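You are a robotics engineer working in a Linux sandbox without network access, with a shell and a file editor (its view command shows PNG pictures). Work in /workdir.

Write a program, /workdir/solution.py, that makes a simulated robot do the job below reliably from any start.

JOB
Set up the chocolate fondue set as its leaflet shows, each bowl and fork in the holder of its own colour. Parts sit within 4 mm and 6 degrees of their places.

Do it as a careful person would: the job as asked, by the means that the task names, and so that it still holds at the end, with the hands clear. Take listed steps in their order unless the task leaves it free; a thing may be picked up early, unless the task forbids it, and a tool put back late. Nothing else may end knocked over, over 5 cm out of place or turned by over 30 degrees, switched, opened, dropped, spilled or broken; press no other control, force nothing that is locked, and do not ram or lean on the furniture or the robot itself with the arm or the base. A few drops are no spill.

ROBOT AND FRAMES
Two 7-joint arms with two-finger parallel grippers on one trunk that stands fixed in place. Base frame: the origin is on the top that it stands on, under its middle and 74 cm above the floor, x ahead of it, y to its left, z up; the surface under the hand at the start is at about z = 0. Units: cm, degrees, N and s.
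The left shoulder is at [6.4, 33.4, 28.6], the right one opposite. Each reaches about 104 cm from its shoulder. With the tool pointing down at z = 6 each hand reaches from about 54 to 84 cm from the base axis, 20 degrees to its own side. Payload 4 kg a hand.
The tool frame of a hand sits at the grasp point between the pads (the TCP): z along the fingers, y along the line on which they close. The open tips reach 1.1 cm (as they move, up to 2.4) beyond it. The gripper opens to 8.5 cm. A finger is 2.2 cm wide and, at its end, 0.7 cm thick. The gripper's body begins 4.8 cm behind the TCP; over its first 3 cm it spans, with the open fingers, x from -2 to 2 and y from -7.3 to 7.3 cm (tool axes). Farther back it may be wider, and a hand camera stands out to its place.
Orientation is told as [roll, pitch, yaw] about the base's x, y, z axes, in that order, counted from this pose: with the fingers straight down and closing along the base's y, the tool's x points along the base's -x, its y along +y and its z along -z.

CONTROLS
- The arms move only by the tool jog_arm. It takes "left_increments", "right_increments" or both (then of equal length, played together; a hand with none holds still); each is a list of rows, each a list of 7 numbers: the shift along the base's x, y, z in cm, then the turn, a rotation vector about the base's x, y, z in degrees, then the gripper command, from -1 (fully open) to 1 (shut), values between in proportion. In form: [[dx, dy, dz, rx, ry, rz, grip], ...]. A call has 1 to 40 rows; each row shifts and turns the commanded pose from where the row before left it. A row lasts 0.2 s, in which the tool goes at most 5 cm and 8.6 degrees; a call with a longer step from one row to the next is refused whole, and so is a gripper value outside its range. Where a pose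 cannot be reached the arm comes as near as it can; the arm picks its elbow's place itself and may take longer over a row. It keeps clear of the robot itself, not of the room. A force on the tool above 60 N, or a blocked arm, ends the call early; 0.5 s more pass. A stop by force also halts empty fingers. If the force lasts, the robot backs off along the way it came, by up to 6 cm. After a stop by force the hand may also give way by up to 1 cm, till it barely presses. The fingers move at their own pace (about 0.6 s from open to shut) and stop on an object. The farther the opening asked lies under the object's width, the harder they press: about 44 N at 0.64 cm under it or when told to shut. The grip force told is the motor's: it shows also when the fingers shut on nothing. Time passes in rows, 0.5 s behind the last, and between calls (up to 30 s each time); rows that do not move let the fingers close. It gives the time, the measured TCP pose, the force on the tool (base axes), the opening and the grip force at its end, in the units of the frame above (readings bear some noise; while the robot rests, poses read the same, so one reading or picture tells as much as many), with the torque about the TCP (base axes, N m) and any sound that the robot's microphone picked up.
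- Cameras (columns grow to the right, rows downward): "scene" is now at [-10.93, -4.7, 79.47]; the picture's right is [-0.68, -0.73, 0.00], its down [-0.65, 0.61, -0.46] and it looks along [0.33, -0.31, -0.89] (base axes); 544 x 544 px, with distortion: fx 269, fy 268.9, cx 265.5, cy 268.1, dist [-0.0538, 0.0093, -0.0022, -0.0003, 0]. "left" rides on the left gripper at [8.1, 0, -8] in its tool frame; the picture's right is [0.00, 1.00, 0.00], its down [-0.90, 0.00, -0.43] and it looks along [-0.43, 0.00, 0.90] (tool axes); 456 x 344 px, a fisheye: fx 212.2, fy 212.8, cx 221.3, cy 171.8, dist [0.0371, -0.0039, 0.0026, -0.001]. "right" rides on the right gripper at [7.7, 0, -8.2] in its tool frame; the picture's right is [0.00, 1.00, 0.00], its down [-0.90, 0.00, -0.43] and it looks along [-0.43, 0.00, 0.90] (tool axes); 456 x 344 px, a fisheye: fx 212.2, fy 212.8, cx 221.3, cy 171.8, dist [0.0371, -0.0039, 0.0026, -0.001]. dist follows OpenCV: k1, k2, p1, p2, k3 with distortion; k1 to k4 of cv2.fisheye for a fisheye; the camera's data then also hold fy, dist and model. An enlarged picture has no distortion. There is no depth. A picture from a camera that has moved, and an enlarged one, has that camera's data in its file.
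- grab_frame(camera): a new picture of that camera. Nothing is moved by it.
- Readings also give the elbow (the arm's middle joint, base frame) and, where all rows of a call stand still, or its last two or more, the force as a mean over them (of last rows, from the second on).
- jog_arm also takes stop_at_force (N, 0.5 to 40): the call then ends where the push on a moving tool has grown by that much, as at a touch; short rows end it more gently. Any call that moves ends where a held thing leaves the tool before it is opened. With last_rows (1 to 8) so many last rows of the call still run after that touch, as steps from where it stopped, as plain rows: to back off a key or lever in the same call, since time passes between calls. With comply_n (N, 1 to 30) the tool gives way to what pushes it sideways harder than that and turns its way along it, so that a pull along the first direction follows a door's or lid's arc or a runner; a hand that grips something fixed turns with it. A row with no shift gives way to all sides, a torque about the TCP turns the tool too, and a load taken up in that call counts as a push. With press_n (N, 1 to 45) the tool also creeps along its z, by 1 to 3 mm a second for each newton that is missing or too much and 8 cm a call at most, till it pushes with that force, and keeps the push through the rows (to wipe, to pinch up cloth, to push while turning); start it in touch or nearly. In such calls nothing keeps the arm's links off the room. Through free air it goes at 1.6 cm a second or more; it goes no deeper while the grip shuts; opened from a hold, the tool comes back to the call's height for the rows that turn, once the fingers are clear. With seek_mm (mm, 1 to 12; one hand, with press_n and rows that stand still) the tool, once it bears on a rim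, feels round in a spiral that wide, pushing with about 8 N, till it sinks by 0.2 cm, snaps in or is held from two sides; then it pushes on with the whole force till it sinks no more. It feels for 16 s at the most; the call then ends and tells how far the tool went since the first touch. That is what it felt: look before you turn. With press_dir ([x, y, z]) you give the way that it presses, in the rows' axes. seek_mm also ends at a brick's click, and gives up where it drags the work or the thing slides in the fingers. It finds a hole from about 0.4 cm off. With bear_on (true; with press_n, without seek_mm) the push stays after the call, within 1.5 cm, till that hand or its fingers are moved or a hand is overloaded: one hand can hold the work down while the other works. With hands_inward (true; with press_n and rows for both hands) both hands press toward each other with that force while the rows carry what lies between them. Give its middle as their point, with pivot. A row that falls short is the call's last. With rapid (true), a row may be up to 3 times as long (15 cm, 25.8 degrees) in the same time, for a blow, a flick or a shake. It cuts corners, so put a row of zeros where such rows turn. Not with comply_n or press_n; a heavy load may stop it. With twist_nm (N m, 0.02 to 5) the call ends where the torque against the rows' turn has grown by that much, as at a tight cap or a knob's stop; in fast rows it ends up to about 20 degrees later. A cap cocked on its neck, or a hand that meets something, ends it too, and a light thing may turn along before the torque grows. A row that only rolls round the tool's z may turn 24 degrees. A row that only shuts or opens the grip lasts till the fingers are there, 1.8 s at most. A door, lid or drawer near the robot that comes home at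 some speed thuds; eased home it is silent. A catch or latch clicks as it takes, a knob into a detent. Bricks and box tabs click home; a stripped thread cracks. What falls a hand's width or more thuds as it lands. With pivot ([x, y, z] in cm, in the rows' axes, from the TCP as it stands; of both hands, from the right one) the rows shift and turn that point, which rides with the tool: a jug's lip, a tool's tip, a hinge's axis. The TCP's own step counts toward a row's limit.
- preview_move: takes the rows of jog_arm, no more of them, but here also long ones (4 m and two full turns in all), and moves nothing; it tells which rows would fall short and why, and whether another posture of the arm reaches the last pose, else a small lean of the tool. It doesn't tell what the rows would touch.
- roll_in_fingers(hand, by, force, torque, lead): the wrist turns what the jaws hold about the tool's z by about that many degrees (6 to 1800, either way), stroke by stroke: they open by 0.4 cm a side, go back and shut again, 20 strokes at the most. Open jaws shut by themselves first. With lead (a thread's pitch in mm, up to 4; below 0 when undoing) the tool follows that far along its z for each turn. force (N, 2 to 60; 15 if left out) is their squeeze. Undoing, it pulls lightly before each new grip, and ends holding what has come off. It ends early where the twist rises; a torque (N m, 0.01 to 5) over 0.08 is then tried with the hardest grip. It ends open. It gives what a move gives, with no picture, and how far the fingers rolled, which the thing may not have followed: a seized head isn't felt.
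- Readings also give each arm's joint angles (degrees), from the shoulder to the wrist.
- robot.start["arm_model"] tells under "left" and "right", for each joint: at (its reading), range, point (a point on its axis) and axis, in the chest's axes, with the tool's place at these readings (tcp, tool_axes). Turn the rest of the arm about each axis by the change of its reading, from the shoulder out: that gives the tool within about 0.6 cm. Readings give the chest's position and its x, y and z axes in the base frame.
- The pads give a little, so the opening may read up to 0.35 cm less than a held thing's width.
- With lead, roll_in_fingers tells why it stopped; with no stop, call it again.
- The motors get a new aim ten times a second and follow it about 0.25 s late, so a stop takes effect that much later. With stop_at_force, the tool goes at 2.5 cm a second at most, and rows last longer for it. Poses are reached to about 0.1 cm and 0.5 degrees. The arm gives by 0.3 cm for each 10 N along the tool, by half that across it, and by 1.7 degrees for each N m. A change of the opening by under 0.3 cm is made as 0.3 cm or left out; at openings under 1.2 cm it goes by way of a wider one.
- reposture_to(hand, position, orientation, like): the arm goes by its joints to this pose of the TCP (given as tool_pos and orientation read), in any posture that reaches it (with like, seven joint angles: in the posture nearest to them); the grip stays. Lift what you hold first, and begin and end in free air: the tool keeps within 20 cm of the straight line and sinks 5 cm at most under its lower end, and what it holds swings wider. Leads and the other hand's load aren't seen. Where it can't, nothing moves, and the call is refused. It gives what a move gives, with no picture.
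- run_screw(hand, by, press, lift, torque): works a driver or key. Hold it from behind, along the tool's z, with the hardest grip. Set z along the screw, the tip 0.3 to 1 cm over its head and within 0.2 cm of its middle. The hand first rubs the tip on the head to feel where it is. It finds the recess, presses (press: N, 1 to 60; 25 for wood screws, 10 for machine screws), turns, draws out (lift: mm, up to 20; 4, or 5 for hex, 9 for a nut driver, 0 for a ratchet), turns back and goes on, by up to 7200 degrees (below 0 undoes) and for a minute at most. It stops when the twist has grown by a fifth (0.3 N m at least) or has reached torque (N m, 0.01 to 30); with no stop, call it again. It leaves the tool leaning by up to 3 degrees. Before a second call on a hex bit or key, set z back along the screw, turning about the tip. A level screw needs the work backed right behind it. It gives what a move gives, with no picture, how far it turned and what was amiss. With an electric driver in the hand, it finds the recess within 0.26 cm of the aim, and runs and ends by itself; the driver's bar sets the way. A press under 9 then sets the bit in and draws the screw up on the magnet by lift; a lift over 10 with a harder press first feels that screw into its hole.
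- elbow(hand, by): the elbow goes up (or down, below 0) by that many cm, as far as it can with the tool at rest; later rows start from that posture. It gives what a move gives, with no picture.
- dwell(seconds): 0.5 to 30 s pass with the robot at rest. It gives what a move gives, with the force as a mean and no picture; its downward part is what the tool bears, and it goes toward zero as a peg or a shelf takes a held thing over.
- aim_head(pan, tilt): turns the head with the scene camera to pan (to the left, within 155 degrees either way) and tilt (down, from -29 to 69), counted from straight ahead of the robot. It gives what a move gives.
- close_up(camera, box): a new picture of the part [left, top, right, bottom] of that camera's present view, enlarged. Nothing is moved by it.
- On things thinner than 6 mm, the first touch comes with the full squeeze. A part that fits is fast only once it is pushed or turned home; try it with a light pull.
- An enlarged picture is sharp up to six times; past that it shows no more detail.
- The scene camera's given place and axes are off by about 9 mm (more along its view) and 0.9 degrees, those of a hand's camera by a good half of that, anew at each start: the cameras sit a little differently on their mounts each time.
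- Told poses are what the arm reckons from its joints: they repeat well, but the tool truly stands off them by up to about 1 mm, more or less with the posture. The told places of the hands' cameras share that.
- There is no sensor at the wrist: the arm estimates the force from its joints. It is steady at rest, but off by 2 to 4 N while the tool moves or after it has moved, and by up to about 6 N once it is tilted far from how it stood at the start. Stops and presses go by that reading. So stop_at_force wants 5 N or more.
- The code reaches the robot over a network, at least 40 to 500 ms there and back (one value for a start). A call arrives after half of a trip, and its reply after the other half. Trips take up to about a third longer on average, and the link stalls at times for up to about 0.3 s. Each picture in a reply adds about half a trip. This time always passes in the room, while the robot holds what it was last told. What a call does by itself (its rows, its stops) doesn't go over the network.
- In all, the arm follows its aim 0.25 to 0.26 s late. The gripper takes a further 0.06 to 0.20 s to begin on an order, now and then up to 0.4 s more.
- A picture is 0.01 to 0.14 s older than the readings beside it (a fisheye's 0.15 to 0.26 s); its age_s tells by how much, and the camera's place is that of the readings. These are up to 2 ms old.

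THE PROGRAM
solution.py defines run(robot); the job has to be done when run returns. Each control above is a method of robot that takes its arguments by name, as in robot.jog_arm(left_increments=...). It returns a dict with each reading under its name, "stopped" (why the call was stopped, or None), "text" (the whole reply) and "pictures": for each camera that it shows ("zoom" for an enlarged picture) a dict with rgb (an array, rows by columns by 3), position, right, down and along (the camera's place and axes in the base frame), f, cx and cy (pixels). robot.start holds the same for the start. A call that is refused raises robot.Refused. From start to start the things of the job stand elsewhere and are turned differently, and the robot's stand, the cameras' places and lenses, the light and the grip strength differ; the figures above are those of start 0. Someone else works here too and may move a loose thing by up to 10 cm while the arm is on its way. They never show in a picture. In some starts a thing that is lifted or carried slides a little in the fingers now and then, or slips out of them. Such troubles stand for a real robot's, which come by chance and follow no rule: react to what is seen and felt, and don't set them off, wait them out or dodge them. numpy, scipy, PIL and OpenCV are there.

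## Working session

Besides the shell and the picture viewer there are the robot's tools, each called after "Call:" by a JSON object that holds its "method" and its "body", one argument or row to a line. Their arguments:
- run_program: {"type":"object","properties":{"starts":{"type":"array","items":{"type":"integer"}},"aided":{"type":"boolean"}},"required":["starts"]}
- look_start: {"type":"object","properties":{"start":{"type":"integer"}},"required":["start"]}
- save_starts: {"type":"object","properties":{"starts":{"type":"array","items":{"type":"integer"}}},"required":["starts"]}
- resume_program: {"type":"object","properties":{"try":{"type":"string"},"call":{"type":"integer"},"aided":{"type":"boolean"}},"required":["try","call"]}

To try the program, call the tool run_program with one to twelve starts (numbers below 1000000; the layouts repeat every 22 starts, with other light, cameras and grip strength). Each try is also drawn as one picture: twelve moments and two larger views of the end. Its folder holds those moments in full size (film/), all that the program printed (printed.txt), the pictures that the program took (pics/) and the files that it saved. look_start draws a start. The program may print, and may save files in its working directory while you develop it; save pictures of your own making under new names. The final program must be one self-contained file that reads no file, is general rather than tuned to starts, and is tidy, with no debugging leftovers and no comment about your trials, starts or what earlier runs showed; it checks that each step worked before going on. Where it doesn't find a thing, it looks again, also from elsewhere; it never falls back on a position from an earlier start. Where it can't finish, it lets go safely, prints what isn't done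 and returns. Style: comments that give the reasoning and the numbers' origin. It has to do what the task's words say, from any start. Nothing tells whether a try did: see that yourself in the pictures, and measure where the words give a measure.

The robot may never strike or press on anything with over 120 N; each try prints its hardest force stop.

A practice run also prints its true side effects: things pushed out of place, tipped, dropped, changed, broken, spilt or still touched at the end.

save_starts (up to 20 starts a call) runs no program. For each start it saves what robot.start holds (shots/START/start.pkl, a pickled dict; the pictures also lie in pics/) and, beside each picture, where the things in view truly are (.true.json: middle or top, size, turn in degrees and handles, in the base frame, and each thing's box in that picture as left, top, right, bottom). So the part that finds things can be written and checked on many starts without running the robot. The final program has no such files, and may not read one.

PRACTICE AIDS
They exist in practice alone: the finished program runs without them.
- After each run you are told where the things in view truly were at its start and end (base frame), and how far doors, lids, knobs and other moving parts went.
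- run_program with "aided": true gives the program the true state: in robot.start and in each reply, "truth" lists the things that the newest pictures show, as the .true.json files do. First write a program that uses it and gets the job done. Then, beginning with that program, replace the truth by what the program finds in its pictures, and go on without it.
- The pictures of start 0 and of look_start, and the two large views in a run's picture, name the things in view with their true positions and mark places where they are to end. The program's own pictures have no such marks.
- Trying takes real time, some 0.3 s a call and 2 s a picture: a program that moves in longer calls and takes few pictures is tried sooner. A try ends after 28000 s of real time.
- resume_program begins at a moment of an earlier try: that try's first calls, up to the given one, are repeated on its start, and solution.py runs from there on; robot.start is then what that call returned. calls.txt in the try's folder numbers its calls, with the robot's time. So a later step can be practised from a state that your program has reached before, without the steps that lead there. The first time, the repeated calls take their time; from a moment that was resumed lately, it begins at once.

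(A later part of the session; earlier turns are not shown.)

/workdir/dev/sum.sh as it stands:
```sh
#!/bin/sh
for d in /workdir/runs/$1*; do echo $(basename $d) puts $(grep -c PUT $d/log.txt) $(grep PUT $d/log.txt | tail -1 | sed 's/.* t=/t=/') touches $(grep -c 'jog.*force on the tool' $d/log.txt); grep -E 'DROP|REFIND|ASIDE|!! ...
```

Call:
{"method": "run_program", "body": {
  "starts": [24,25,26,27,28,29,30,31,32,33],
  "aided": true
}}

```text
start 24: the program ran to its end; ended at 692 s after 387 calls; force stops 0; side effects: none; picture: runs/026_start24/film.png
truly, at the start (base frame, cm): fondue board middle [28.6, -51.5, 3.8], turned 90.0 degrees; burner cup middle [33.6, -73.0, 1.1], turned 91.0 degrees; tea light middle [12.9, -62.8, 0.8], turned -6.0 degrees; stand leg middle [19.6, -31.0, 4.6], turned 90.0 degrees; stand leg middle [19.6, -26.0, 4.6], turned 90.0 degrees; stand leg middle [19.6, -21.0, 4.6], turned 90.0 degrees; pot ring middle [22.7, -81.2, 0.9], turned 90.0 degrees; fondue pot middle [8.4, -74.7, 3.3], turned -2.0 degrees; fondue pot lid middle [38.1, -84.6, 1.8], turned 56.0 degrees; green dip bowl middle [40.4, -25.9, 1.6], turned 114.0 degrees; green fondue fork middle [14.9, -28.3, 8.5], turned 90.0 degrees; yellow dip bowl middle [31.6, -23.2, 1.6], turned -61.0 degrees; yellow fondue fork middle [14.9, -23.7, 8.5], turned 90.0 degrees; red dip bowl middle [7.8, -43.1, 1.6], turned -146.0 degrees; red fondue fork middle [14.9, -19.1, 8.5], turned 90.0 degrees; blue dip bowl middle [27.1, -32.7, 1.6], turned -129.0 degrees
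truly, at the end (base frame, cm): fondue board middle [28.6, -51.5, 3.8], turned 90.0 degrees; burner cup middle [28.7, -51.5, 2.7], turned 85.0 degrees; stand leg middle [31.2, -47.0, 5.4], turned 59.0 degrees; stand leg middle [23.4, -51.5, 5.4], turned 39.0 degrees; stand leg middle [31.2, -56.0, 5.4], turned 60.0 degrees; pot ring middle [28.7, -51.6, 8.8], turned 90.0 degrees; fondue pot middle [31.1, -51.5, 12.4], turned 90.0 degrees; fondue pot lid middle [28.7, -51.4, 16.9], turned 80.0 degrees; green dip bowl middle [36.3, -42.1, 3.2], turned 110.0 degrees; green fondue fork middle [30.3, -40.0, 9.3], turned 37.0 degrees; yellow dip bowl middle [21.3, -42.0, 3.2], turned -61.0 degrees; yellow fondue fork middle [26.6, -40.0, 9.4], turned 20.0 degrees; red dip bowl middle [36.2, -61.1, 3.2], turned -95.0 degrees; red fondue fork middle [30.5, -62.8, 9.4], turned -20.0 degrees; blue dip bowl middle [21.0, -61.0, 3.2], turned 54.0 degrees; blue fondue fork middle [26.6, -62.3, 9.3], turned 30.0 degrees
The fondue set is set up.

start 25: the program ran to its end; ended at 701 s after 400 calls; force stops 0; side effects: none; picture: runs/026_start25/film.png
truly, at the start (base frame, cm): fondue board middle [23.4, -51.2, 3.8], turned 89.0 degrees; burner cup middle [5.3, -44.4, 1.1], turned -31.0 degrees; tea light middle [42.2, -62.5, 0.8], turned -157.0 degrees; stand leg middle [19.6, -31.0, 4.6], turned 90.0 degrees; stand leg middle [19.6, -26.0, 4.6], turned 90.0 degrees; stand leg middle [19.6, -21.0, 4.6], turned 90.0 degrees; pot ring middle [23.5, -77.6, 0.9], turned 97.0 degrees; fondue pot middle [8.3, -74.5, 3.3], turned 4.0 degrees; fondue pot lid middle [38.5, -81.5, 1.8], turned -95.0 degrees; green dip bowl middle [40.4, -50.5, 1.6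], turned 45.0 degrees; green fondue fork middle [14.9, -28.3, 8.5], turned 90.0 degrees; yellow dip bowl middle [39.7, -18.0, 1.6], turned -61.0 degrees; yellow fondue fork middle [14.9, -23.7, 8.5], turned 90.0 degrees; red dip bowl middle [37.5, -28.7, 1.6], turned -104.0 degrees; red fondue fork middle [14.9, -19.1, 8.5], turned 90.0 degrees; blue dip bowl middle [27.8, -12.6, 1.6], turned -164.0 degrees
truly, at the end (base frame, cm): fondue board middle [23.4, -51.2, 3.8], turned 89.0 degrees; burner cup middle [23.4, -51.3, 2.7], turned 16.0 degrees; tea light middle [23.4, -51.2, 3.8], turned -163.0 degrees; stand leg middle [26.0, -46.7, 5.4], turned 58.0 degrees; stand leg middle [18.2, -51.2, 5.4], turned 28.0 degrees; stand leg middle [25.9, -55.8, 5.4], turned 28.0 degrees; pot ring middle [23.4, -51.3, 8.8], turned 89.0 degrees; fondue pot middle [25.9, -51.2, 12.4], turned 89.0 degrees; fondue pot lid middle [23.5, -51.1, 16.9], turned -82.0 degrees; green dip bowl middle [31.1, -41.8, 3.2], turned 78.0 degrees; green fondue fork middle [25.7, -40.3, 9.3], turned 38.0 degrees; yellow dip bowl middle [16.1, -41.6, 3.2], turned -73.0 degrees; yellow fondue fork middle [21.5, -39.7, 9.4], turned 18.0 degrees; red dip bowl middle [30.8, -60.9, 3.2], turned -139.0 degrees; red fondue fork middle [25.2, -62.9, 9.4], turned -24.0 degrees; blue dip bowl middle [15.8, -60.7, 3.2], turned 125.0 degrees
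The fondue set is set up.

start 26: the program ran to its end; ended at 672 s after 380 calls; force stops 0; side effects: none; picture: runs/026_start26/film.png
truly, at the start (base frame, cm): fondue board middle [25.0, -31.5, 3.8], turned 90.0 degrees; burner cup middle [40.4, -38.5, 1.1], turned -22.0 degrees; tea light middle [25.6, -49.9, 0.8], turned 80.0 degrees; stand leg middle [19.2, -9.4, 4.6], turned 80.0 degrees; stand leg middle [20.1, -4.5, 4.6], turned 80.0 degrees; stand leg middle [20.9, 0.4, 4.6], turned 80.0 degrees; pot ring middle [22.7, -61.2, 0.9], turned 90.0 degrees; fondue pot middle [8.4, -57.0, 3.3], turned -3.0 degrees; fondue pot lid middle [38.1, -56.5, 1.8], turned 104.0 degrees; green dip bowl middle [34.9, -4.1, 1.6], turned 60.0 degrees; green fondue fork middle [15.0, -5.9, 8.5], turned 80.0 degrees; yellow dip bowl middle [41.9, -20.3, 1.6], turned 49.0 degrees; yellow fondue fork middle [15.8, -1.4, 8.5], turned 80.0 degrees; red dip bowl middle [32.0, 6.3, 1.6], turned 11.0 degrees; red fondue fork middle [16.6, 3.1, 8.5], turned 80.0 degrees; blue dip bowl middle [5.1, -21.0, 1.6], turned 72.0 degrees
truly, at the end (base frame, cm): fondue board middle [25.0, -31.5, 3.8], turned 90.0 degrees; burner cup middle [25.0, -31.4, 2.7], turned -9.0 degrees; tea light middle [25.0, -31.4, 3.8], turned 134.0 degrees; stand leg middle [27.6, -27.0, 5.4], turned 100.0 degrees; stand leg middle [19.7, -31.5, 5.4], turned 99.0 degrees; stand leg middle [27.6, -36.0, 5.4], turned 60.0 degrees; pot ring middle [25.0, -31.5, 8.8], turned -150.0 degrees; fondue pot middle [27.5, -31.5, 12.4], turned 90.0 degrees; fondue pot lid middle [25.1, -31.4, 16.9], turned 148.0 degrees; green dip bowl middle [32.6, -22.0, 3.2], turned 33.0 degrees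; green fondue fork middle [27.2, -20.7, 9.3], turned 43.0 degrees; yellow dip bowl middle [17.5, -21.9, 3.2], turned 59.0 degrees; yellow fondue fork middle [22.7, -20.0, 9.3], turned 51.0 degrees; red dip bowl middle [32.5, -40.9, 3.2], turned 59.0 degrees; red fondue fork middle [27.0, -42.3, 9.3], turned -17.0 degrees; blue dip bowl middle [17.5, -41.1, 3.2], turned -43.0 degrees
The fondue set is set up.

start 27: the program ran to its end; ended at 750 s after 406 calls; force stops 0; side effects: none; picture: runs/026_start27/film.png
truly, at the start (base frame, cm): fondue board middle [25.0, -31.5, 3.8], turned 90.0 degrees; burner cup middle [32.3, -50.2, 1.1], turned 88.0 degrees; tea light middle [23.5, -48.8, 0.8], turned 117.0 degrees; stand leg middle [17.0, -7.8, 4.6], turned 85.0 degrees; stand leg middle [17.5, -2.8, 4.6], turned 85.0 degrees; stand leg middle [17.9, 2.2, 4.6], turned 85.0 degrees; pot ring middle [20.9, -61.4, 0.9], turned 90.0 degrees; fondue pot middle [7.1, -55.1, 3.3], turned -3.0 degrees; fondue pot lid middle [39.4, -65.3, 1.8], turned 169.0 degrees; green dip bowl middle [6.7, -23.6, 1.6], turned 107.0 degrees; green fondue fork middle [12.5, -4.6, 8.5], turned 85.0 degrees; yellow dip bowl middle [41.0, -24.4, 1.6], turned -18.0 degrees; yellow fondue fork middle [13.0, 0.0, 8.5], turned 85.0 degrees; red dip bowl middle [33.2, -9.3, 1.6], turned -83.0 degrees; red fondue fork middle [13.4, 4.5, 8.5], turned 85.0 degrees; blue dip bowl middle [29.4, 1.5, 1.6], turned -136.0 degrees
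truly, at the end (base frame, cm): fondue board middle [25.0, -31.5, 3.8], turned 90.0 degrees; burner cup middle [25.0, -31.4, 2.7], turned 128.0 degrees; tea light middle [25.1, -31.5, 3.8], turned 175.0 degrees; stand leg middle [27.6, -27.0, 5.4], turned 99.0 degrees; stand leg middle [19.8, -31.5, 5.4], turned 99.0 degrees; stand leg middle [27.6, -36.0, 5.4], turned 90.0 degrees; pot ring middle [25.0, -31.5, 8.8], turned -150.0 degrees; fondue pot middle [27.4, -31.5, 12.4], turned 89.0 degrees; fondue pot lid middle [24.9, -31.4, 16.9], turned -149.0 degrees; green dip bowl middle [32.5, -22.0, 3.2], turned 79.0 degrees; green fondue fork middle [26.6, -20.0, 9.3], turned 30.0 degrees; yellow dip bowl middle [17.5, -21.9, 3.2], turned 0.0 degrees; yellow fondue fork middle [23.4, -20.5, 9.4], turned 50.0 degrees; red dip bowl middle [32.6, -41.0, 3.2], turned -148.0 degrees; red fondue fork middle [26.6, -42.6, 9.4], turned -11.0 degrees; blue dip bowl middle [17.5, -41.1, 3.2], turned 164.0 degrees
The fondue set is set up.

start 28: the program ran to its end; ended at 772 s after 397 calls; force stops 0; side effects: none; picture: runs/026_start28/film.png
truly, at the start (base frame, cm): fondue board middle [25.0, -41.5, 3.8], turned 90.0 degrees; burner cup middle [5.6, -49.6, 1.1], turned -61.0 degrees; tea light middle [40.0, -39.5, 0.8], turned 26.0 degrees; stand leg middle [16.4, -17.4, 4.6], turned 87.0 degrees; stand leg middle [16.7, -12.4, 4.6], turned 87.0 degrees; stand leg middle [16.9, -7.4, 4.6], turned 87.0 degrees; pot ring middle [23.7, -68.5, 0.9], turned 104.0 degrees; fondue pot middle [7.6, -65.5, 3.3], turned -178.0 degrees; fondue pot lid middle [40.5, -64.6, 1.8], turned 165.0 degrees; green dip bowl middle [38.6, -22.6, 1.6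], turned 134.0 degrees; green fondue fork middle [11.8, -14.5, 8.5], turned 87.0 degrees; yellow dip bowl middle [32.1, -12.8, 1.6], turned 65.0 degrees; yellow fondue fork middle [12.0, -9.9, 8.5], turned 87.0 degrees; red dip bowl middle [29.5, -21.6, 1.6], turned 32.0 degrees; red fondue fork middle [12.3, -5.3, 8.5], turned 87.0 degrees; blue dip bowl middle [36.9, -3.8, 1.6], turned 129.0 degrees
truly, at the end (base frame, cm): fondue board middle [25.0, -41.5, 3.8], turned 90.0 degrees; burner cup middle [25.0, -41.5, 2.7], turned -4.0 degrees; tea light middle [25.0, -41.5, 3.8], turned 1.0 degrees; stand leg middle [27.6, -37.0, 5.4], turned 70.0 degrees; stand leg middle [19.8, -41.5, 5.4], turned 60.0 degrees; stand leg middle [27.6, -46.0, 5.4], turned 40.0 degrees; pot ring middle [25.0, -41.5, 8.8], turned 90.0 degrees; fondue pot middle [27.7, -41.5, 12.4], turned 90.0 degrees; fondue pot lid middle [25.2, -41.5, 16.9], turned 179.0 degrees; green dip bowl middle [32.6, -32.0, 3.2], turned 132.0 degrees; green fondue fork middle [26.6, -30.1, 9.4], turned 26.0 degrees; yellow dip bowl middle [17.6, -32.0, 3.2], turned 69.0 degrees; yellow fondue fork middle [23.0, -29.9, 9.3], turned 22.0 degrees; red dip bowl middle [32.5, -51.1, 3.2], turned -30.0 degrees; red fondue fork middle [26.8, -52.7, 9.4], turned -20.0 degrees; blue dip bowl middle [17.5, -51.1, 3.2], turned 109.0 degrees
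The fondue set is set up.

start 29: the program ran to its end; ended at 781 s after 434 calls; force stops 0; side effects: none; picture: runs/026_start29/film.png
truly, at the start (base frame, cm): fondue board middle [25.0, -46.5, 3.8], turned 90.0 degrees; burner cup middle [6.3, -53.2, 1.1], turned 15.0 degrees; tea light middle [40.6, -68.3, 0.8], turned 106.0 degrees; stand leg middle [27.5, -21.3, 4.6], turned 74.0 degrees; stand leg middle [28.9, -16.5, 4.6], turned 74.0 degrees; stand leg middle [30.2, -11.7, 4.6], turned 74.0 degrees; pot ring middle [23.8, -76.3, 0.9], turned 93.0 degrees; fondue pot middle [8.5, -71.2, 3.3], turned 13.0 degrees; fondue pot lid middle [39.6, -79.9, 1.8], turned 125.0 degrees; green dip bowl middle [40.9, -28.1, 1.6], turned -61.0 degrees; green fondue fork middle [23.7, -17.4, 8.5], turned 74.0 degrees; yellow dip bowl middle [41.1, -8.9, 1.6], turned -15.0 degrees; yellow fondue fork middle [24.9, -13.0, 8.5], turned 74.0 degrees; red dip bowl middle [41.8, -44.9, 1.6], turned -32.0 degrees; red fondue fork middle [26.2, -8.5, 8.5], turned 74.0 degrees; blue dip bowl middle [39.9, -18.0, 1.6], turned -29.0 degrees
truly, at the end (base frame, cm): fondue board middle [25.0, -46.5, 3.8], turned 90.0 degrees; tea light middle [25.0, -46.5, 3.8], turned 122.0 degrees; stand leg middle [27.6, -42.0, 5.4], turned 60.0 degrees; stand leg middle [19.8, -46.5, 5.4], turned 40.0 degrees; stand leg middle [27.6, -51.0, 5.4], turned 31.0 degrees; pot ring middle [25.0, -46.5, 8.8], turned 90.0 degrees; fondue pot middle [27.5, -46.3, 12.4], turned 90.0 degrees; fondue pot lid middle [25.0, -46.3, 16.9], turned 148.0 degrees; green dip bowl middle [32.5, -36.9, 3.2], turned -63.0 degrees; green fondue fork middle [26.8, -34.9, 9.3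], turned 22.0 degrees; yellow dip bowl middle [17.4, -36.9, 3.2], turned 34.0 degrees; yellow fondue fork middle [23.0, -35.0, 9.4], turned 20.0 degrees; red dip bowl middle [32.5, -55.9, 3.2], turned -42.0 degrees; red fondue fork middle [26.6, -57.6, 9.4], turned -12.0 degrees; blue dip bowl middle [17.4, -56.0, 3.2], turned 167.0 degrees; blue fondue fork middle [23.2, -57.4, 9.4], turned -19.0 degrees
The fondue set is set up.

start 30: the program ran to its end; ended at 650 s after 386 calls; force stops 0; side effects: none; picture: runs/026_start30/film.png
truly, at the start (base frame, cm): fondue board middle [24.3, -31.2, 3.8], turned 88.0 degrees; burner cup middle [26.1, -49.8, 1.1], turned -44.0 degrees; tea light middle [41.9, -37.6, 0.8], turned 63.0 degrees; stand leg middle [16.9, -10.6, 4.6], turned 84.0 degrees; stand leg middle [17.5, -5.6, 4.6], turned 84.0 degrees; stand leg middle [18.0, -0.6, 4.6], turned 84.0 degrees; pot ring middle [21.0, -62.5, 0.9], turned 86.0 degrees; fondue pot middle [7.3, -55.6, 3.3], turned 1.0 degrees; fondue pot lid middle [37.9, -55.4, 1.8], turned 11.0 degrees; green dip bowl middle [37.7, 5.4, 1.6], turned -134.0 degrees; green fondue fork middle [12.5, -7.4, 8.5], turned 84.0 degrees; yellow dip bowl middle [37.0, -3.5, 1.6], turned -163.0 degrees; yellow fondue fork middle [13.0, -2.8, 8.5], turned 84.0 degrees; red dip bowl middle [41.6, -15.0, 1.6], turned -72.0 degrees; red fondue fork middle [13.5, 1.8, 8.5], turned 84.0 degrees; blue dip bowl middle [28.1, 3.8, 1.6], turned 13.0 degrees
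truly, at the end (base frame, cm): fondue board middle [24.3, -31.2, 3.8], turned 88.0 degrees; burner cup middle [24.3, -31.1, 2.7], turned -10.0 degrees; tea light middle [24.3, -31.1, 3.8], turned 76.0 degrees; stand leg middle [27.0, -26.7, 5.4], turned 101.0 degrees; stand leg middle [19.0, -31.0, 5.4], turned 101.0 degrees; stand leg middle [26.8, -35.7, 5.4], turned 61.0 degrees; pot ring middle [24.3, -31.2, 8.8], turned -152.0 degrees; fondue pot middle [26.8, -31.3, 12.4], turned 88.0 degrees; fondue pot lid middle [24.4, -31.2, 16.9], turned 56.0 degrees; green dip bowl middle [32.2, -21.9, 3.2], turned -47.0 degrees; green fondue fork middle [26.3, -19.7, 9.3], turned 32.0 degrees; yellow dip bowl middle [17.1, -21.4, 3.2], turned -156.0 degrees; yellow fondue fork middle [22.8, -19.9, 9.4], turned 41.0 degrees; red dip bowl middle [31.6, -40.9, 3.2], turned -117.0 degrees; red fondue fork middle [25.7, -42.7, 9.4], turned -18.0 degrees; blue dip bowl middle [16.5, -40.5, 3.2], turned -25.0 degrees
The fondue set is set up.

start 31: the program ran to its end; ended at 811 s after 448 calls; force stops 0; side effects: none; picture: runs/026_start31/film.png
truly, at the start (base frame, cm): fondue board middle [27.0, -41.7, 3.8], turned 90.0 degrees; burner cup middle [5.1, -43.7, 1.1], turned 64.0 degrees; tea light middle [43.1, -33.2, 0.8], turned -81.0 degrees; stand leg middle [21.0, -21.9, 4.6], turned 93.0 degrees; stand leg middle [20.8, -16.9, 4.6], turned 93.0 degrees; stand leg middle [20.5, -11.9, 4.6], turned 93.0 degrees; pot ring middle [22.7, -71.2, 0.9], turned 90.0 degrees; fondue pot middle [8.3, -63.4, 3.3], turned 7.0 degrees; fondue pot lid middle [38.1, -79.0, 1.8], turned 147.0 degrees; green dip bowl middle [42.0, -22.2, 1.6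], turned -165.0 degrees; green fondue fork middle [16.1, -19.4, 8.5], turned 93.0 degrees; yellow dip bowl middle [32.2, -18.1, 1.6], turned 66.0 degrees; yellow fondue fork middle [15.9, -14.8, 8.5], turned 93.0 degrees; red dip bowl middle [25.1, -2.5, 1.6], turned -92.0 degrees; red fondue fork middle [15.7, -10.2, 8.5], turned 93.0 degrees; blue dip bowl middle [35.7, -2.8, 1.6], turned -106.0 degrees
truly, at the end (base frame, cm): fondue board middle [27.0, -41.7, 3.8], turned 90.0 degrees; tea light middle [27.1, -41.7, 3.8], turned -103.0 degrees; stand leg middle [29.6, -37.1, 5.4], turned 81.0 degrees; stand leg middle [21.8, -41.7, 5.4], turned 47.0 degrees; stand leg middle [29.6, -46.2, 5.4], turned 32.0 degrees; pot ring middle [27.0, -41.7, 8.8], turned 91.0 degrees; fondue pot middle [29.4, -41.7, 12.4], turned 90.0 degrees; fondue pot lid middle [27.0, -41.7, 16.9], turned 180.0 degrees; green dip bowl middle [34.5, -32.2, 3.2], turned -169.0 degrees; green fondue fork middle [29.1, -30.7, 9.4], turned 51.0 degrees; yellow dip bowl middle [19.5, -32.3, 3.2], turned 43.0 degrees; yellow fondue fork middle [24.7, -30.4, 9.4], turned 37.0 degrees; red dip bowl middle [34.5, -51.2, 3.2], turned -116.0 degrees; red fondue fork middle [28.8, -53.3, 9.3], turned -18.0 degrees; blue dip bowl middle [19.5, -51.3, 3.2], turned -159.0 degrees; blue fondue fork middle [25.0, -53.2, 9.4], turned -30.0 degrees
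The fondue set is set up.

start 32: the program ran to its end; ended at 1415 s after 409 calls; force stops 0; side effects: none; picture: runs/026_start32/film.png
truly, at the start (base frame, cm): fondue board middle [25.3, -40.7, 3.8], turned 92.0 degrees; burner cup middle [38.5, -61.5, 1.1], turned 43.0 degrees; tea light middle [41.3, -51.2, 0.8], turned -10.0 degrees; stand leg middle [12.3, -19.7, 4.6], turned 90.0 degrees; stand leg middle [12.3, -14.7, 4.6], turned 90.0 degrees; stand leg middle [12.4, -9.7, 4.6], turned 90.0 degrees; pot ring middle [22.3, -68.5, 0.9], turned 81.0 degrees; fondue pot middle [7.2, -68.1, 3.3], turned 5.0 degrees; fondue pot lid middle [37.0, -72.5, 1.8], turned 173.0 degrees; green dip bowl middle [29.0, -2.0, 1.6], turned 169.0 degrees; green fondue fork middle [7.6, -17.0, 8.5], turned 90.0 degrees; yellow dip bowl middle [39.4, -13.0, 1.6], turned -102.0 degrees; yellow fondue fork middle [7.6, -12.4, 8.5], turned 90.0 degrees; red dip bowl middle [8.0, -47.4, 1.6], turned 97.0 degrees; red fondue fork middle [7.6, -7.8, 8.5], turned 90.0 degrees; blue dip bowl middle [26.3, -19.3, 1.6], turned -101.0 degrees
truly, at the end (base frame, cm): fondue board middle [25.3, -40.7, 3.8], turned 92.0 degrees; burner cup middle [25.3, -40.6, 2.7], turned 11.0 degrees; tea light middle [25.3, -40.6, 3.8], turned -8.0 degrees; stand leg middle [27.7, -36.1, 5.4], turned 72.0 degrees; stand leg middle [13.3, -16.1, 1.4], turned 120.0 degrees; stand leg middle [12.4, -9.7, 4.6], turned 90.0 degrees; pot ring middle [22.3, -68.5, 0.9], turned 81.0 degrees; fondue pot middle [7.2, -68.1, 3.3], turned 5.0 degrees; fondue pot lid middle [37.0, -72.5, 1.8], turned 173.0 degrees; green dip bowl middle [29.0, -2.0, 1.6], turned 169.0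 degrees; green fondue fork middle [7.6, -17.0, 8.5], turned 90.0 degrees; yellow dip bowl middle [39.4, -13.0, 1.6], turned -102.0 degrees; yellow fondue fork middle [7.6, -12.4, 8.5], turned 90.0 degrees; red dip bowl middle [8.0, -47.4, 1.6], turned 97.0 degrees; red fondue fork middle [7.6, -7.8, 8.5], turned 90.0 degrees; blue dip bowl middle [26.3, -19.3, 1.6], turned -101.0 degrees
Not done: leg 2, leg 3, pot ring, blue bowl, red bowl, yellow bowl, green bowl, pot, lid, blue fork,

start 33: the program ran to its end; ended at 674 s after 384 calls; force stops 0; side effects: none; picture: runs/026_start33/film.png
truly, at the start (base frame, cm): fondue board middle [28.3, -40.3, 3.8], turned 10.0 degrees; burner cup middle [20.6, -58.2, 1.1], turned -27.0 degrees; tea light middle [33.0, -58.7, 0.8], turned -88.0 degrees; stand leg middle [17.8, -20.4, 4.6], turned 87.0 degrees; stand leg middle [18.1, -15.4, 4.6], turned 87.0 degrees; stand leg middle [18.3, -10.4, 4.6], turned 87.0 degrees; pot ring middle [22.6, -71.0, 0.9], turned 90.0 degrees; fondue pot middle [4.4, -72.4, 3.3], turned -61.0 degrees; fondue pot lid middle [37.7, -73.2, 1.8], turned 85.0 degrees; green dip bowl middle [32.6, -13.0, 1.6], turned 178.0 degrees; green fondue fork middle [13.2, -17.4, 8.5], turned 87.0 degrees; yellow dip bowl middle [33.4, -22.7, 1.6], turned -87.0 degrees; yellow fondue fork middle [13.5, -12.8, 8.5], turned 87.0 degrees; red dip bowl middle [6.6, -44.5, 1.6], turned 81.0 degrees; red fondue fork middle [13.7, -8.2, 8.5], turned 87.0 degrees; blue dip bowl middle [26.1, -3.0, 1.6], turned -83.0 degrees
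truly, at the end (base frame, cm): fondue board middle [28.3, -40.3, 3.8], turned 10.0 degrees; burner cup middle [28.4, -40.3, 2.7], turned 8.0 degrees; tea light middle [28.4, -40.3, 3.8], turned -58.0 degrees; stand leg middle [33.2, -42.1, 5.4], turned 60.0 degrees; stand leg middle [27.4, -35.1, 5.4], turned 70.0 degrees; stand leg middle [24.3, -43.6, 5.4], turned 40.0 degrees; pot ring middle [28.4, -40.3, 8.8], turned 130.0 degrees; fondue pot middle [28.8, -42.6, 12.4], turned 9.0 degrees; fondue pot lid middle [28.5, -40.2, 16.9], turned 123.0 degrees; green dip bowl middle [39.0, -46.2, 3.2], turned 95.0 degrees; green fondue fork middle [39.6, -40.5, 9.4], turned -13.0 degrees; yellow dip bowl middle [36.5, -31.4, 3.2], turned -72.0 degrees; yellow fondue fork middle [38.8, -36.3, 9.4], turned 6.0 degrees; red dip bowl middle [20.2, -49.3, 3.2], turned 85.0 degrees; red fondue fork middle [17.4, -44.4, 9.3], turned -29.0 degrees; blue dip bowl middle [17.7, -34.4, 3.2], turned 22.0 degrees
The fondue set is set up.
```

```bash
cd /workdir && dev/sum.sh 026 | cut -c1-220 | head -120
```

```text
026_start24 puts 16 t=674 touches 11
026_start25 puts 16 t=683 touches 13
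026_start26 puts 16 t=655 touches 13
026_start27 puts 16 t=732 touches 13
026_start28 puts 16 t=752 touches 10
026_start29 puts 16 t=765 touches 12
   [red bowl #171]  DROP
   [red bowl #171]  !! Setback in take : stopped in row 3 (right hand): the held thing left the tool; the commanded pose is now the measured one
   [red bowl #171]  ASIDE 0 1.6 [ 40. -66.59 0. ] tilt 0.0 cpu 10.1
   [red bowl #171]  ASIDE 0 1.6 [ 40. -66.59 0. ] tilt 0.0 cpu 9.8
   [red bowl #171]  REFIND red bowl False #201 None [([41.8, -44.9, 1.6], 0)] cpu 6.6
   [red bowl #171]  REFIND red bowl True #223 [ 41.72 -44.95 -0.12] tilt 0.4 [([41.8, -44.9, 1.6], 0)] cpu 12.4
026_start30 puts 16 t=633 touches 15
026_start31 puts 16 t=793 touches 8
   [leg 3 #120]  DROP
   [leg 3 #120]  !! Setback in take : stopped in row 4 (right hand): the held thing left the tool; the commanded pose is now the measured one
   [leg 3 #120]  REFIND leg 3 True #148 [ 20.51 -11.93 0.74] tilt 0.2 [([29.5, -37.2, 5.4], 0), ([21.8, -41.7, 5.4], 0), ([20.6, -12.0, 4.6], 0)] cpu 88.0
   [lid #295 []  DROP
   [lid #295 []  !! Setback in take : stopped in row 3 (right hand): the held thing left the tool; the commanded pose is now the measured one
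   [lid #295 []  REFIND lid True #323 [ 37.98 -78.98 -0.05] tilt 0.6 [([38.0, -79.0, 1.8], 0)] cpu 8.2
026_start32 puts 3 t=277 touches 3
   [burner cup #26]  !! Setback in take : it is not where it was
   [burner cup #46]  DROP
   [burner cup #46]  !! Setback in take : stopped in row 3 (right hand): the held thing left the tool; the commanded pose is now the measured one
   [burner cup #46]  REFIND burner cup True #73 [ 38.49 -61.16 0.05] tilt 0.4 [([38.5, -61.1, 1.1], 0)] cpu 16.1
   [leg 2 #135]  DROP
   [leg 2 #135]  !! Setback in travel : stopped in row 8 (right hand): the held thing left the tool; the commanded pose is now the measured one
   [leg 2 #135]  REFIND leg 2 False #158 None [([27.7, -36.1, 5.4], 0), ([13.3, -16.1, 1.4], 90), ([12.4, -9.7, 4.6], 0)] cpu 98.8
   [leg 2 #135]  REFIND leg 2 False #183 None [([27.7, -36.1, 5.4], 0), ([13.3, -16.1, 1.4], 90), ([12.4, -9.7, 4.6], 0)] cpu 78.1
   [leg 2 #135]  REFIND leg 2 False #209 None [([27.7, -36.1, 5.4], 0), ([13.3, -16.1, 1.4], 90), ([12.4, -9.7, 4.6], 0)] cpu 134.8
   [leg 2 #135]  !! Setback in look_for : the leg 2 was not found
   [leg 2 #135]  REFIND leg 2 True #235 [ 6.38 -76.18 1.99] tilt 91.3 [([27.7, -36.1, 5.4], 0), ([13.3, -16.1, 1.4], 90), ([12.4, -9.7, 4.6], 0)] cpu 105.1
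   [leg 2 #235]  !! Setback in take : there is no room to take it
   [leg 2 #235]  REFIND leg 2 False #247 None [([27.7, -36.1, 5.4], 0), ([13.3, -16.1, 1.4], 90), ([12.4, -9.7, 4.6], 0)] cpu 20.8
   [leg 2 #235]  REFIND leg 2 True #269 [ 6.69 -76.11 2.65] tilt 91.2 [([27.7, -36.1, 5.4], 0), ([13.3, -16.1, 1.4], 90), ([12.4, -9.7, 4.6], 0)] cpu 56.2
   [leg 2 #269]  !! Setback in take : there is no room to take it
   [leg 2 #269]  REFIND leg 2 True #287 [ 6.91 -75.99 1.64] tilt 90.8 [([27.7, -36.1, 5.4], 0), ([13.3, -16.1, 1.4], 90), ([12.4, -9.7, 4.6], 0)] cpu 55.3
   [leg 2 #287]  !! Setback in take : there is no room to take it
   [leg 2 #287]  REFIND leg 2 True #305 [ 6.74 -76.02 2.56] tilt 91.1 [([27.7, -36.1, 5.4], 0), ([13.3, -16.1, 1.4], 90), ([12.4, -9.7, 4.6], 0)] cpu 56.3
   [leg 2 #305]  !! Setback in take : there is no room to take it
   [leg 2 #305]  REFIND leg 2 False #317 None [([27.7, -36.1, 5.4], 0), ([13.3, -16.1, 1.4], 90), ([12.4, -9.7, 4.6], 0)] cpu 21.9
   [leg 2 #305]  REFIND leg 2 False #345 None [([27.7, -36.1, 5.4], 0), ([13.3, -16.1, 1.4], 90), ([12.4, -9.7, 4.6], 0)] cpu 183.7
   [leg 2 #305]  REFIND leg 2 True #369 [17.12 4.39 1.39] tilt 90.0 [([27.7, -36.1, 5.4], 0), ([13.3, -16.1, 1.4], 90), ([12.4, -9.7, 4.6], 0)] cpu 88.5
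   [leg 2 #369]  !! Setback in take : there is no room to take it
   [leg 2 #369]  REFIND leg 2 True #388 [26.92 13.83 1.13] tilt 93.4 [([27.7, -36.1, 5.4], 0), ([13.3, -16.1, 1.4], 90), ([12.4, -9.7, 4.6], 0)] cpu 99.3
   [leg 2 #388]  !! Setback in take : there is no room to take it
   [leg 2 #388]  REFIND leg 2 True #406 [22.65 10.95 1.86] tilt 103.6 [([27.7, -36.1, 5.4], 0), ([13.3, -16.1, 1.4], 90), ([12.4, -9.7, 4.6], 0)] cpu 66.4
   [leg 2 #406]  !! Setback in take : there is no room to take it
   [leg 2 #406]  !! GAVE UP leg 2 t=1415
026_start33 puts 16 t=657 touches 13
```

```bash
cd /workdir && cat dev/lib.py dev/replay.py; cat /tmp/sf.py; grep -n -A60 '== leg 2 #135' runs/026_start32/log.txt | cut -c1-230 | head -80
```

```text
"dev: load the sources as one namespace"
import glob,types,sys,pickle,json,time
sol=types.ModuleType('sol')
exec(compile(''.join(open(f).read() for f in sorted(glob.glob('/workdir/src/[a-z]_*.py'))),'sol','exec'),sol.__dict__)
globals().update({k:v for k,v in sol.__dict__.items() if not k.startswith('__')})
np.set_printoptions(precision=2,suppress=True,linewidth=170)
def overlay(view,items,size=456,gamma=0.8,others=()):
    k=size/view.size[0]
    im=cv2.resize((255*view.rgb[...,::-1]**gamma).astype(np.uint8),(size,size),interpolation=cv2.INTER_CUBIC)
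    for it in items:
        shape,pose=it[:2]; col=it[2] if len(it)>2 else (255,0,255)
        P,_=view.outline(shape,pose,others)
        for u in view.project(pose@P): cv2.circle(im,tuple(int(v) for v in np.round(((u+.5)*k-.5)*16)),11,col,-1,cv2.LINE_AA,4)
    return im
def mosaic(ims,cols,out='/tmp/a.png'):
    ims=list(ims)
    while len(ims)%cols: ims.append(ims[0]*0)
    cv2.imwrite(out,np.vstack([np.hstack(ims[i:i+cols]) for i in range(0,len(ims),cols)]))
def truth_pose(t):
    n=t['name']; c=np.array(t['centre'],float); yaw=t['yaw']
    p=np.r_[c[:2],t['foot_top_z'][0]]
    if n=='fondue pot': return Pose(p,turn(z=yaw-90))@Pose((-2.35,0,0))
    return Pose(p,turn(z=yaw-90))
"dev: rebuild views from a run's recording"
import sys;sys.path.insert(0,'/workdir/dev')
from lib import *
import re
def stream(path):
    f=open(path,'rb')
    while True:
        try: yield pickle.load(f)
        except EOFError: return
class Run:
    def __init__(s,d):
        s.d=d=glob.glob('/workdir/runs/%s*'%d)[0]; s.calls=list(stream(d+'/rec.pkl')); st=s.calls[0][2]
        m=re.search(r'seat \[(.*?)\] \[(.*?)\]',open(d+'/log.txt').read())
        s.seat=Pose([float(x) for x in m[1].split()],turn(*[float(x) for x in m[2].split()]))
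        s.mount=tool_pose(st).inverse()@camera_pose(st['pictures']['right'])
    def view(s,n):
        pic=s.calls[n][2]['pictures']['zoom']; told=camera_pose(pic); tool=told@s.mount.inverse()
        w=[c[2]['right_grip_width'] for c in s.calls[:n+1] if 'right_grip_width' in c[2]][-1]
        return View(pic,told@s.seat,tool,[tool@x.grown(.2) for x in finger_solids(w)],np.ones(3,'f')*.6)
    def truth(s,n,name): return [t for t in s.calls[n][2].get('truth',[]) if t['name']==name]
class Player:
    "plays a recording back to the program, as long as it makes the same calls"
    class Refused(Exception): pass
    def __init__(s,d): s.run=Run(d); s.start=s.run.calls[0][2]; s.n=0
    def __getattr__(s,name):
        def call(**k):
            s.n+=1
            if s.n>=len(s.run.calls) or s.run.calls[s.n][0]!=name: raise EOFError((s.n,name))
            return s.run.calls[s.n][2]
        return call
def P_(t): return None if t is None else Pose(*t)
def cases(d):
    r=Run(d); out=[]
    for c in stream(r.d+'/cases.pkl'):
        c['run']=r; c['n']=c['views'][-1][0]; out.append(c)
    return out
def restore(c):
    r=c['run']; p=Player.__new__(Player); p.run=r; p.start=r.calls[0][2]; j=Job(p); j.arm.white=c['white']; j.arm.seat=r.seat
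    for t in j.things: t.pose=P_(c['poses'].get(t.name))
    if 'slots' in c:
        for q in j.parts: q.slot=q.slot if q.name in c['slots'] else None; q.rest=P_(c['rests'][q.name])
        j.unknown,=[Solid(P_(a),h,k) for a,h,k in c['unknown']]
    j.inner_table=block((5,43),(-78,j.unknown.pose.p[1]-j.unknown.half[1]-2.5),(-1,20))
    V=[View(r.calls[n][2]['pictures']['zoom'],P_(cam),P_(tool),[Solid(P_(a),h,k) for a,h,k in scr],c['white']) for n,scr,cam,tool in c['views']]
    thing=[t for t in j.things if t.name==c['name']][0]
    if c['kind']=='measure_load': j.load=thing; j.held=P_(c['held']); j.grip=Grip(None,c['width'],0,0,None)
    return j,thing,V
import sys;sys.path.insert(0,'/workdir/dev')
from replay import *
NAMES={'pot':'fondue pot','lid':'fondue pot lid'}
def tname(n):
    n=NAMES.get(n,n).replace(' bowl',' dip bowl').replace(' fork',' fondue fork')
    return 'stand leg' if n.startswith('leg') else n
L={'015_start2':[47,95,143,179,270,318,349,385,489,537,585,639,725,773,922,989,1086,1116,1290],'015_start7':[47,95,143,175,211,470,508,574,622,670,725,756,910,946,1249,1297,1333,1640],'017_start10':[369,405,438,457],'017_start11':[330]}
if len(sys.argv)>2: L={d:None for d in sys.argv[2:]}
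for d,ns in L.items():
    for c in cases(d):
        if c['kind']!='find_fallen' or ns and c['n'] not in ns or not re.search(sys.argv[1],c['name']+' %d'%c['n']): continue
        T=[t for v in c['views'] for t in c['run'].truth(v[0],tname(c['name']))]
        T=list({tuple(t['centre']):t for t in T}.values())
        j,t,V=restore(c); t0=time.time()
        places=grid(*(np.arange(*e,0.5) for e in c['args'][0]),np.arange(0.6,18,0.8))
        F=search_fallen(t.shape,places,V,j.solids(t)); h=max(s.pose.p[2]+s.half[2] for s in t.shape.solids)/2
        def e(p):
            if not T: return '?%s'%(p@(h*UP)).round(0)
            x=min(T,key=lambda x:np.linalg.norm(p@(h*UP)-x['centre'])); dist=np.linalg.norm(p@(h*UP)-x['centre']); dt=angle_between(p.axis,UP)-x['tilt']
            return 'ok%.1f/%.0f'%(dist,dt) if dist<1 else 'X%s'%(p@(h*UP)).round(0)
        U=[]
        for m,p in F:
            if all(np.linalg.norm(p.p-q.p)>1 for _,q in U): U.append((m,p))
        print(d[9:],c['n'],c['name'],len(V),'%.0fs'%(time.time()-t0),' '.join('%.2f %s'%(m,e(p)) for m,p in U[:3]),flush=True)
150:== leg 2 #135 [ 12.14 -14.72   0.8 ] tilt 0.0 cost 2.0 polar [ 19.48  70.73   7.98 -51.01] lean 20 slant 20 w 1.2 way [0. 0. 1.] cpu 0.4
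151-    route top 16 n 14 cpu 0.0
152-    #136 jog 7 rows t=281 [ 24.43 -23.04  15.34] F [2.7, -1.5, 0.5] w 3.02 q [ 16  21  -4 122  -6  63 -12] 
153-    #137 jog 7 rows t=283 [ 12.39 -14.62  14.99] F [1.7, 0.3, 0.6] w 3.02 q [ 38  14 -18 131 -10  52 -29] 
154-  measure leg 2 0.97 [ 12.28 -14.69   0.8 ] tilt 0.2 vs truth [-0.01 -0.   -0.05] tilt 0 foot 0.8 yaw -0
155-    #140 jog 1 rows t=286 [ 12.52 -14.62  14.99] F [0.3, 0.2, 0.6] w 3.02 q [ 38  14 -17 131 -10  53 -29] 
156-    #141 jog 15 rows t=290 [ 12.49 -14.63   7.95] F [0.9, 0.6, 1.0] w 3.02 q [ 40  26 -16 136  -8  36 -29] 
157-  measure leg 2 0.91 [ 12.27 -14.74   0.82] tilt 0.3 vs truth [-0.04 -0.06 -0.03] tilt 0 foot 0.8 yaw -0
158-  measure leg 2 0.88 [ 12.33 -14.73   0.84] tilt 0.2 vs truth [ 0.03 -0.02 -0.01] tilt 0 foot 0.8 yaw -0
159-    #144 jog 1 rows t=293 [ 12.5  -14.61   7.98] F [1.0, 0.6, 1.0] w 1.15 q [ 40  26 -16 136  -8  36 -29] 
160-    #145 jog 4 rows t=295 [ 12.52 -14.59  11.77] F [-0.1, -0.3, -1.4] w 1.15 q [ 39  19 -17 134  -9  45 -29] 
161-    route top 18 n 20 cpu 0.1
162-  DROP
163-    #146 jog 12 rows t=297 [ 18.3  -18.86  17.73] F [-0.6, 0.6, -0.1] w 0.0 q [ 26  10 -10 128  -8  61 -20] stopped in row 8 (right hand): the held thing left the tool; the comma heard: thud
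164-  !! Setback in travel : stopped in row 8 (right hand): the held thing left the tool; the commanded pose is now the measured one
165-    #147 jog 1 rows t=298 [ 18.29 -18.87  17.72] F [-0.5, 0.9, 0.1] w 1.01 q [ 26  10 -10 128  -8  61 -21] 
166-    #148 jog 3 rows t=299 [ 18.27 -18.88  20.01] F [1.3, -0.4, -1.7] w 1.01 q [ 26   7 -10 126  -8  66 -21] 
167-    #149 jog 1 rows t=301 [ 18.27 -18.89  20.01] F [1.5, -0.2, -1.9] w 8.53 q [ 26   7 -10 126  -8  66 -21] 
168-    route top 24 n 6 cpu 0.0
169-    #150 jog 8 rows t=303 [ 20.21 -19.6   24.42] F [1.0, -0.9, -0.7] w 8.53 q [ 24 -12 -15 128  -3  63 -58] 
170-    route top 24 n 10 cpu 0.0
171-    #153 jog 13 rows t=308 [ 19.51 -17.15  24.35] F [1.5, -1.9, -0.1] w 8.53 q [ 36  -9 -11 127  -2  62   3] 
172-    route top 24 n 10 cpu 0.0
173-    #156 jog 13 rows t=314 [ 16.96 -16.89  24.35] F [1.5, 0.3, -0.5] w 8.53 q [ 48 -11  -6 129  -1  63  66] 
174-   cands 0.09 [ 8.44  0.4  11.38] tilt 96.1; 0.09 [ 8.61  0.32 11.9 ] tilt 93.1; 0.08 [ 8.6   0.43 11.91] tilt 93.4; 0.07 [ 8.26 -6.72  9.64] tilt 73.0;
175-  measure leg 2 0.23 [ 20.13 -40.77   1.59] tilt 0.3 vs truth [-7.56 -4.69 -0.06] tilt 0 foot 1.6 yaw 20
176-  measure leg 2 0.32 [ 12.14 -14.72   0.8 ] tilt 0.0 vs truth [-1.16  1.38  3.15] tilt 90 foot 0.6 yaw -30
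177-  REFIND leg 2 False #158 None [([27.7, -36.1, 5.4], 0), ([13.3, -16.1, 1.4], 90), ([12.4, -9.7, 4.6], 0)] cpu 98.8
178-    route top 30 n 11 cpu 0.0
179-    #159 jog 13 rows t=349 [32.98 -0.79 29.97] F [0.0, -1.1, -1.0] w 8.53 q [49 16 -1 89  0 75  0] 
180-    route top 30 n 11 cpu 0.0
181-    #162 jog 10 rows t=353 [ 46.1  -20.75  29.99] F [-0.3, 0.5, 0.5] w 8.53 q [26 16 12 89 -4 75  4] 
182-    route top 30 n 11 cpu 0.0
183-    #165 jog 10 rows t=358 [ 46.08 -45.27  29.98] F [0.6, 0.6, 0.0] w 8.53 q [ 3 17 28 90 -8 76  9] 
184-    route top 30 n 11 cpu 0.0
185-    #168 jog 10 rows t=363 [ 32.91 -65.18  29.99] F [0.3, 0.5, -0.7] w 8.53 q [-21  18  40  90 -12  76  12] 
186-    route top 30 n 10 cpu 0.0
187-    #171 jog 9 rows t=367 [ 13.23 -74.32  30.01] F [2.0, 0.3, -0.9] w 8.53 q [-43  20  52  90 -16  77  17] 
188-   cands 0.20 [21.87 11.82  0.23] tilt 72.2; 0.19 [20.17 11.53 -0.01] tilt 69.1; 0.19 [21.87 11.79  0.16] tilt 71.5; 0.19 [21.92 11.72  0.03] tilt 70.1;
189-    route top 30 n 48 cpu 0.0
190-    #175 jog 13 rows t=403 [ 42.01 -55.46  25.27] F [-0.5, -1.4, -0.2] w 8.53 q [-13  20  26  95  -9  68 -11] 
191-    #176 jog 14 rows t=407 [ 46.62 -18.71  20.26] F [0.6, -2.1, -0.1] w 8.53 q [ 26  22   9  99  -4  59 -37] 
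192-    #177 jog 14 rows t=410 [20.56  8.15 15.29] F [1.8, -0.5, 0.3] w 8.53 q [ 67  28  -5 102   3  51 -64] 
193-    route top 15 n 16 cpu 0.0
194-    #180 jog 20 rows t=417 [22.12  7.51 15.24] F [-0.4, -1.3, -0.1] w 8.53 q [ 44  33 -37 101  23  55  40] 
195-   cands 0.06 [21.69  7.83  1.01] tilt 74.2; 0.05 [21.67  4.52  1.25] tilt 76.3; 0.05 [21.67  4.49  1.18] tilt 76.2; 0.04 [21.52  4.29  0.26] tilt 57.8;
196-  measure leg 2 0.17 [ 20.13 -40.77   1.59] tilt 0.3 vs truth [-7.56 -4.69 -0.06] tilt 0 foot 1.6 yaw 20
197-  measure leg 2 0.17 [ 12.14 -14.72   0.8 ] tilt 0.0 vs truth [-1.16  1.38  3.15] tilt 90 foot 0.6 yaw -30
198-  REFIND leg 2 False #183 None [([27.7, -36.1, 5.4], 0), ([13.3, -16.1, 1.4], 90), ([12.4, -9.7, 4.6], 0)] cpu 78.1
199-    route top 40 n 43 cpu 0.0
200-    #184 jog 17 rows t=442 [ 45.72 -31.81  27.66] F [0.3, 0.3, -0.7] w 8.53 q [23 14 28 97 -8 70 38] 
201-    #185 jog 17 rows t=446 [ 21.17 -65.59  39.98] F [1.7, 0.6, 0.2] w 8.53 q [-14   9  62  84  -8  92  11] 
202-    route top 40 n 10 cpu 0.0
203-    #188 jog 9 rows t=450 [ 36.58 -51.98  40.03] F [-1.8, -1.4, -0.9] w 8.53 q [ 7  7 45 84 -5 91  6] 
204-    route top 40 n 10 cpu 0.0
205-    #191 jog 9 rows t=454 [ 41.98 -32.89  40.07] F [0.4, -1.2, 0.1] w 8.53 q [25  6 28 83 -3 91  4] 
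206-    route top 40 n 10 cpu 0.0
207-    #194 jog 9 rows t=459 [ 36.47 -13.9   40.01] F [2.0, -2.5, 0.4] w 8.53 q [46  6 16 83 -2 91  2] 
208-    route top 40 n 10 cpu 0.0
209-    #197 jog 9 rows t=463 [21.15 -0.3  40.02] F [0.9, -2.0, 0.4] w 8.53 q [64  6 -1 83  0 91  0] 
210-   cands 0.17 [  2.17 -37.07   0.35] tilt 68.4; 0.16 [  2.2  -37.08   0.32] tilt 68.2; 0.15 [  1.87 -36.95   0.17] tilt 66.4; 0.15 [  1.91 -37.06   0.32] tilt 67.5;
```

```bash
cd /workdir && grep -A32 '== red bowl #171' runs/026_start29/log.txt | cut -c1-250; ls runs/026_start32 runs/026_start32/pics | head -60
```

```text
== red bowl #171 [ 41.7  -44.94  -0.  ] tilt 0.0 cost 0.7 polar [ 37.75 -18.47   3.22   2.15] lean 5 slant 5 w 5.4 way [0. 0. 1.] cpu 1.3
    route top 12 n 21 cpu 0.0
    #172 jog 23 rows t=311 [ 41.86 -44.98  10.23] F [0.8, 1.0, 0.1] w 7.24 q [-17  29   2 111  -1  45   3] 
  measure red bowl 0.93 [ 41.76 -44.93  -0.  ] tilt 0.1 vs truth [-0.04 -0.03 -0.  ] tilt 0 foot 0.0 yaw 116
    #175 jog 1 rows t=313 [ 41.88 -45.    10.22] F [0.7, 1.0, -0.2] w 7.24 q [-17  29   2 111  -1  45   3] 
    #176 jog 15 rows t=317 [ 41.86 -44.96   3.17] F [0.0, 0.1, 0.4] w 7.24 q [-17  38   2 114  -1  33   3] 
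  measure red bowl 0.90 [ 41.76 -44.93  -0.01] tilt 0.1 vs truth [-0.03 -0.03 -0.01] tilt 0 foot 0.0 yaw 116
  measure red bowl 0.91 [ 41.74 -44.92  -0.03] tilt 0.2 vs truth [-0.05 -0.03 -0.03] tilt 0 foot 0.0 yaw 117
    #179 jog 1 rows t=320 [ 41.89 -44.97   3.19] F [-0.1, 0.6, 0.5] w 5.25 q [-17  38   2 114  -1  33   3] 
  DROP
    #180 jog 3 rows t=322 [ 41.9  -44.98   5.77] F [-0.5, 0.5, 0.8] w 4.17 q [-17  34   2 113  -1  37   3] stopped in row 3 (right hand): the held thing left the tool; the comma
  !! Setback in take : stopped in row 3 (right hand): the held thing left the tool; the commanded pose is now the measured one
  ASIDE 0 1.6 [ 40.   -66.59   0.  ] tilt 0.0 cpu 10.1
  ASIDE 0 1.6 [ 40.   -66.59   0.  ] tilt 0.0 cpu 9.8
    route top 7 n 11 cpu 0.0
    #181 jog 16 rows t=345 [ 40.08 -66.52   7.35] F [0.0, -0.1, -0.6] w 0.0 q [-49  40 -11  97  17  46  67] 
    #182 jog 1 rows t=346 [ 40.09 -66.56   7.31] F [-1.2, -0.3, 2.1] w 1.01 q [-49  40 -11  97  17  46  68] 
    #183 jog 6 rows t=348 [ 40.1  -66.52  14.32] F [-0.5, 1.2, 0.1] w 1.01 q [-50  34 -13  93  15  56  70] 
    #184 jog 1 rows t=349 [ 40.11 -66.52  14.32] F [-0.5, 1.2, 0.1] w 1.99 q [-50  34 -13  93  15  56  70] 
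    #185 jog 4 rows t=351 [ 40.1  -66.51  20.16] F [-0.1, 1.5, -0.1] w 1.99 q [-51  30 -14  88  13  64  72] 
    #186 jog 1 rows t=352 [ 40.09 -66.53  20.09] F [-1.2, 1.2, 1.0] w 8.5 q [-51  30 -14  88  13  64  72] 
    route top 24 n 21 cpu 0.0
    #187 jog 25 rows t=358 [ 39.07 -68.54  24.54] F [0.5, 1.0, 0.8] w 8.5 q [-33  27  23  84 -11  71 -58] 
    route top 24 n 10 cpu 0.0
    #190 jog 13 rows t=362 [ 41.59 -68.06  24.53] F [-1.5, 0.0, -0.5] w 8.5 q [-42  29   5  80  -2  72   2] 
    route top 24 n 10 cpu 0.0
    #193 jog 13 rows t=367 [ 42.   -65.61  24.56] F [0.0, -0.3, 1.1] w 8.5 q [-49  28 -11  82   6  71  63] 
   cands 0.19 [ 41.6  -47.27   3.73] tilt 127.1; 0.11 [ 41.27 -47.78   4.35] tilt 133.5; 0.07 [ 34.34 -56.68   4.1 ] tilt 132.4; 0.05 [ 34.21 -58.13   2.05] tilt 3.1;
    route top 24 n 15 cpu 0.0
    #196 jog 18 rows t=376 [ 41.61 -44.97  16.89] F [0.1, -0.5, 0.1] w 8.5 q [-12  19   9 112  -4  49 -57] 
    route top 17 n 16 cpu 0.0
    #199 jog 20 rows t=382 [ 40.98 -46.52  16.84] F [0.2, -0.3, -0.4] w 8.5 q [-36  20 -19 111   9  50  53] 
   cands 0.04 [ 42.61 -47.01   4.12] tilt 122.4; 0.01 [ 42.35 -47.12   3.88] tilt 141.2; 0.00 [ 42.52 -47.57   4.85] tilt 140.9;
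runs/026_start32:
calls.txt
cases.pkl
dbg
film
film.png
log.txt
pics
printed.txt
rec.pkl
solution.py

runs/026_start32/pics:
000_left.json
000_left.png
000_right.json
000_right.png
000_scene.json
000_scene.png
005_zoom.json
005_zoom.png
009_zoom.json
009_zoom.png
012_zoom.json
012_zoom.png
016_zoom.json
016_zoom.png
020_zoom.json
020_zoom.png
025_zoom.json
025_zoom.png
029_zoom.json
029_zoom.png
033_zoom.json
033_zoom.png
037_zoom.json
037_zoom.png
042_zoom.json
042_zoom.png
051_zoom.json
051_zoom.png
055_zoom.json
055_zoom.png
058_zoom.json
058_zoom.png
062_zoom.json
062_zoom.png
067_zoom.json
067_zoom.png
077_zoom.json
077_zoom.png
080_zoom.json
080_zoom.png
084_zoom.json
084_zoom.png
088_zoom.json
088_zoom.png
091_zoom.json
091_zoom.png
095_zoom.json
```

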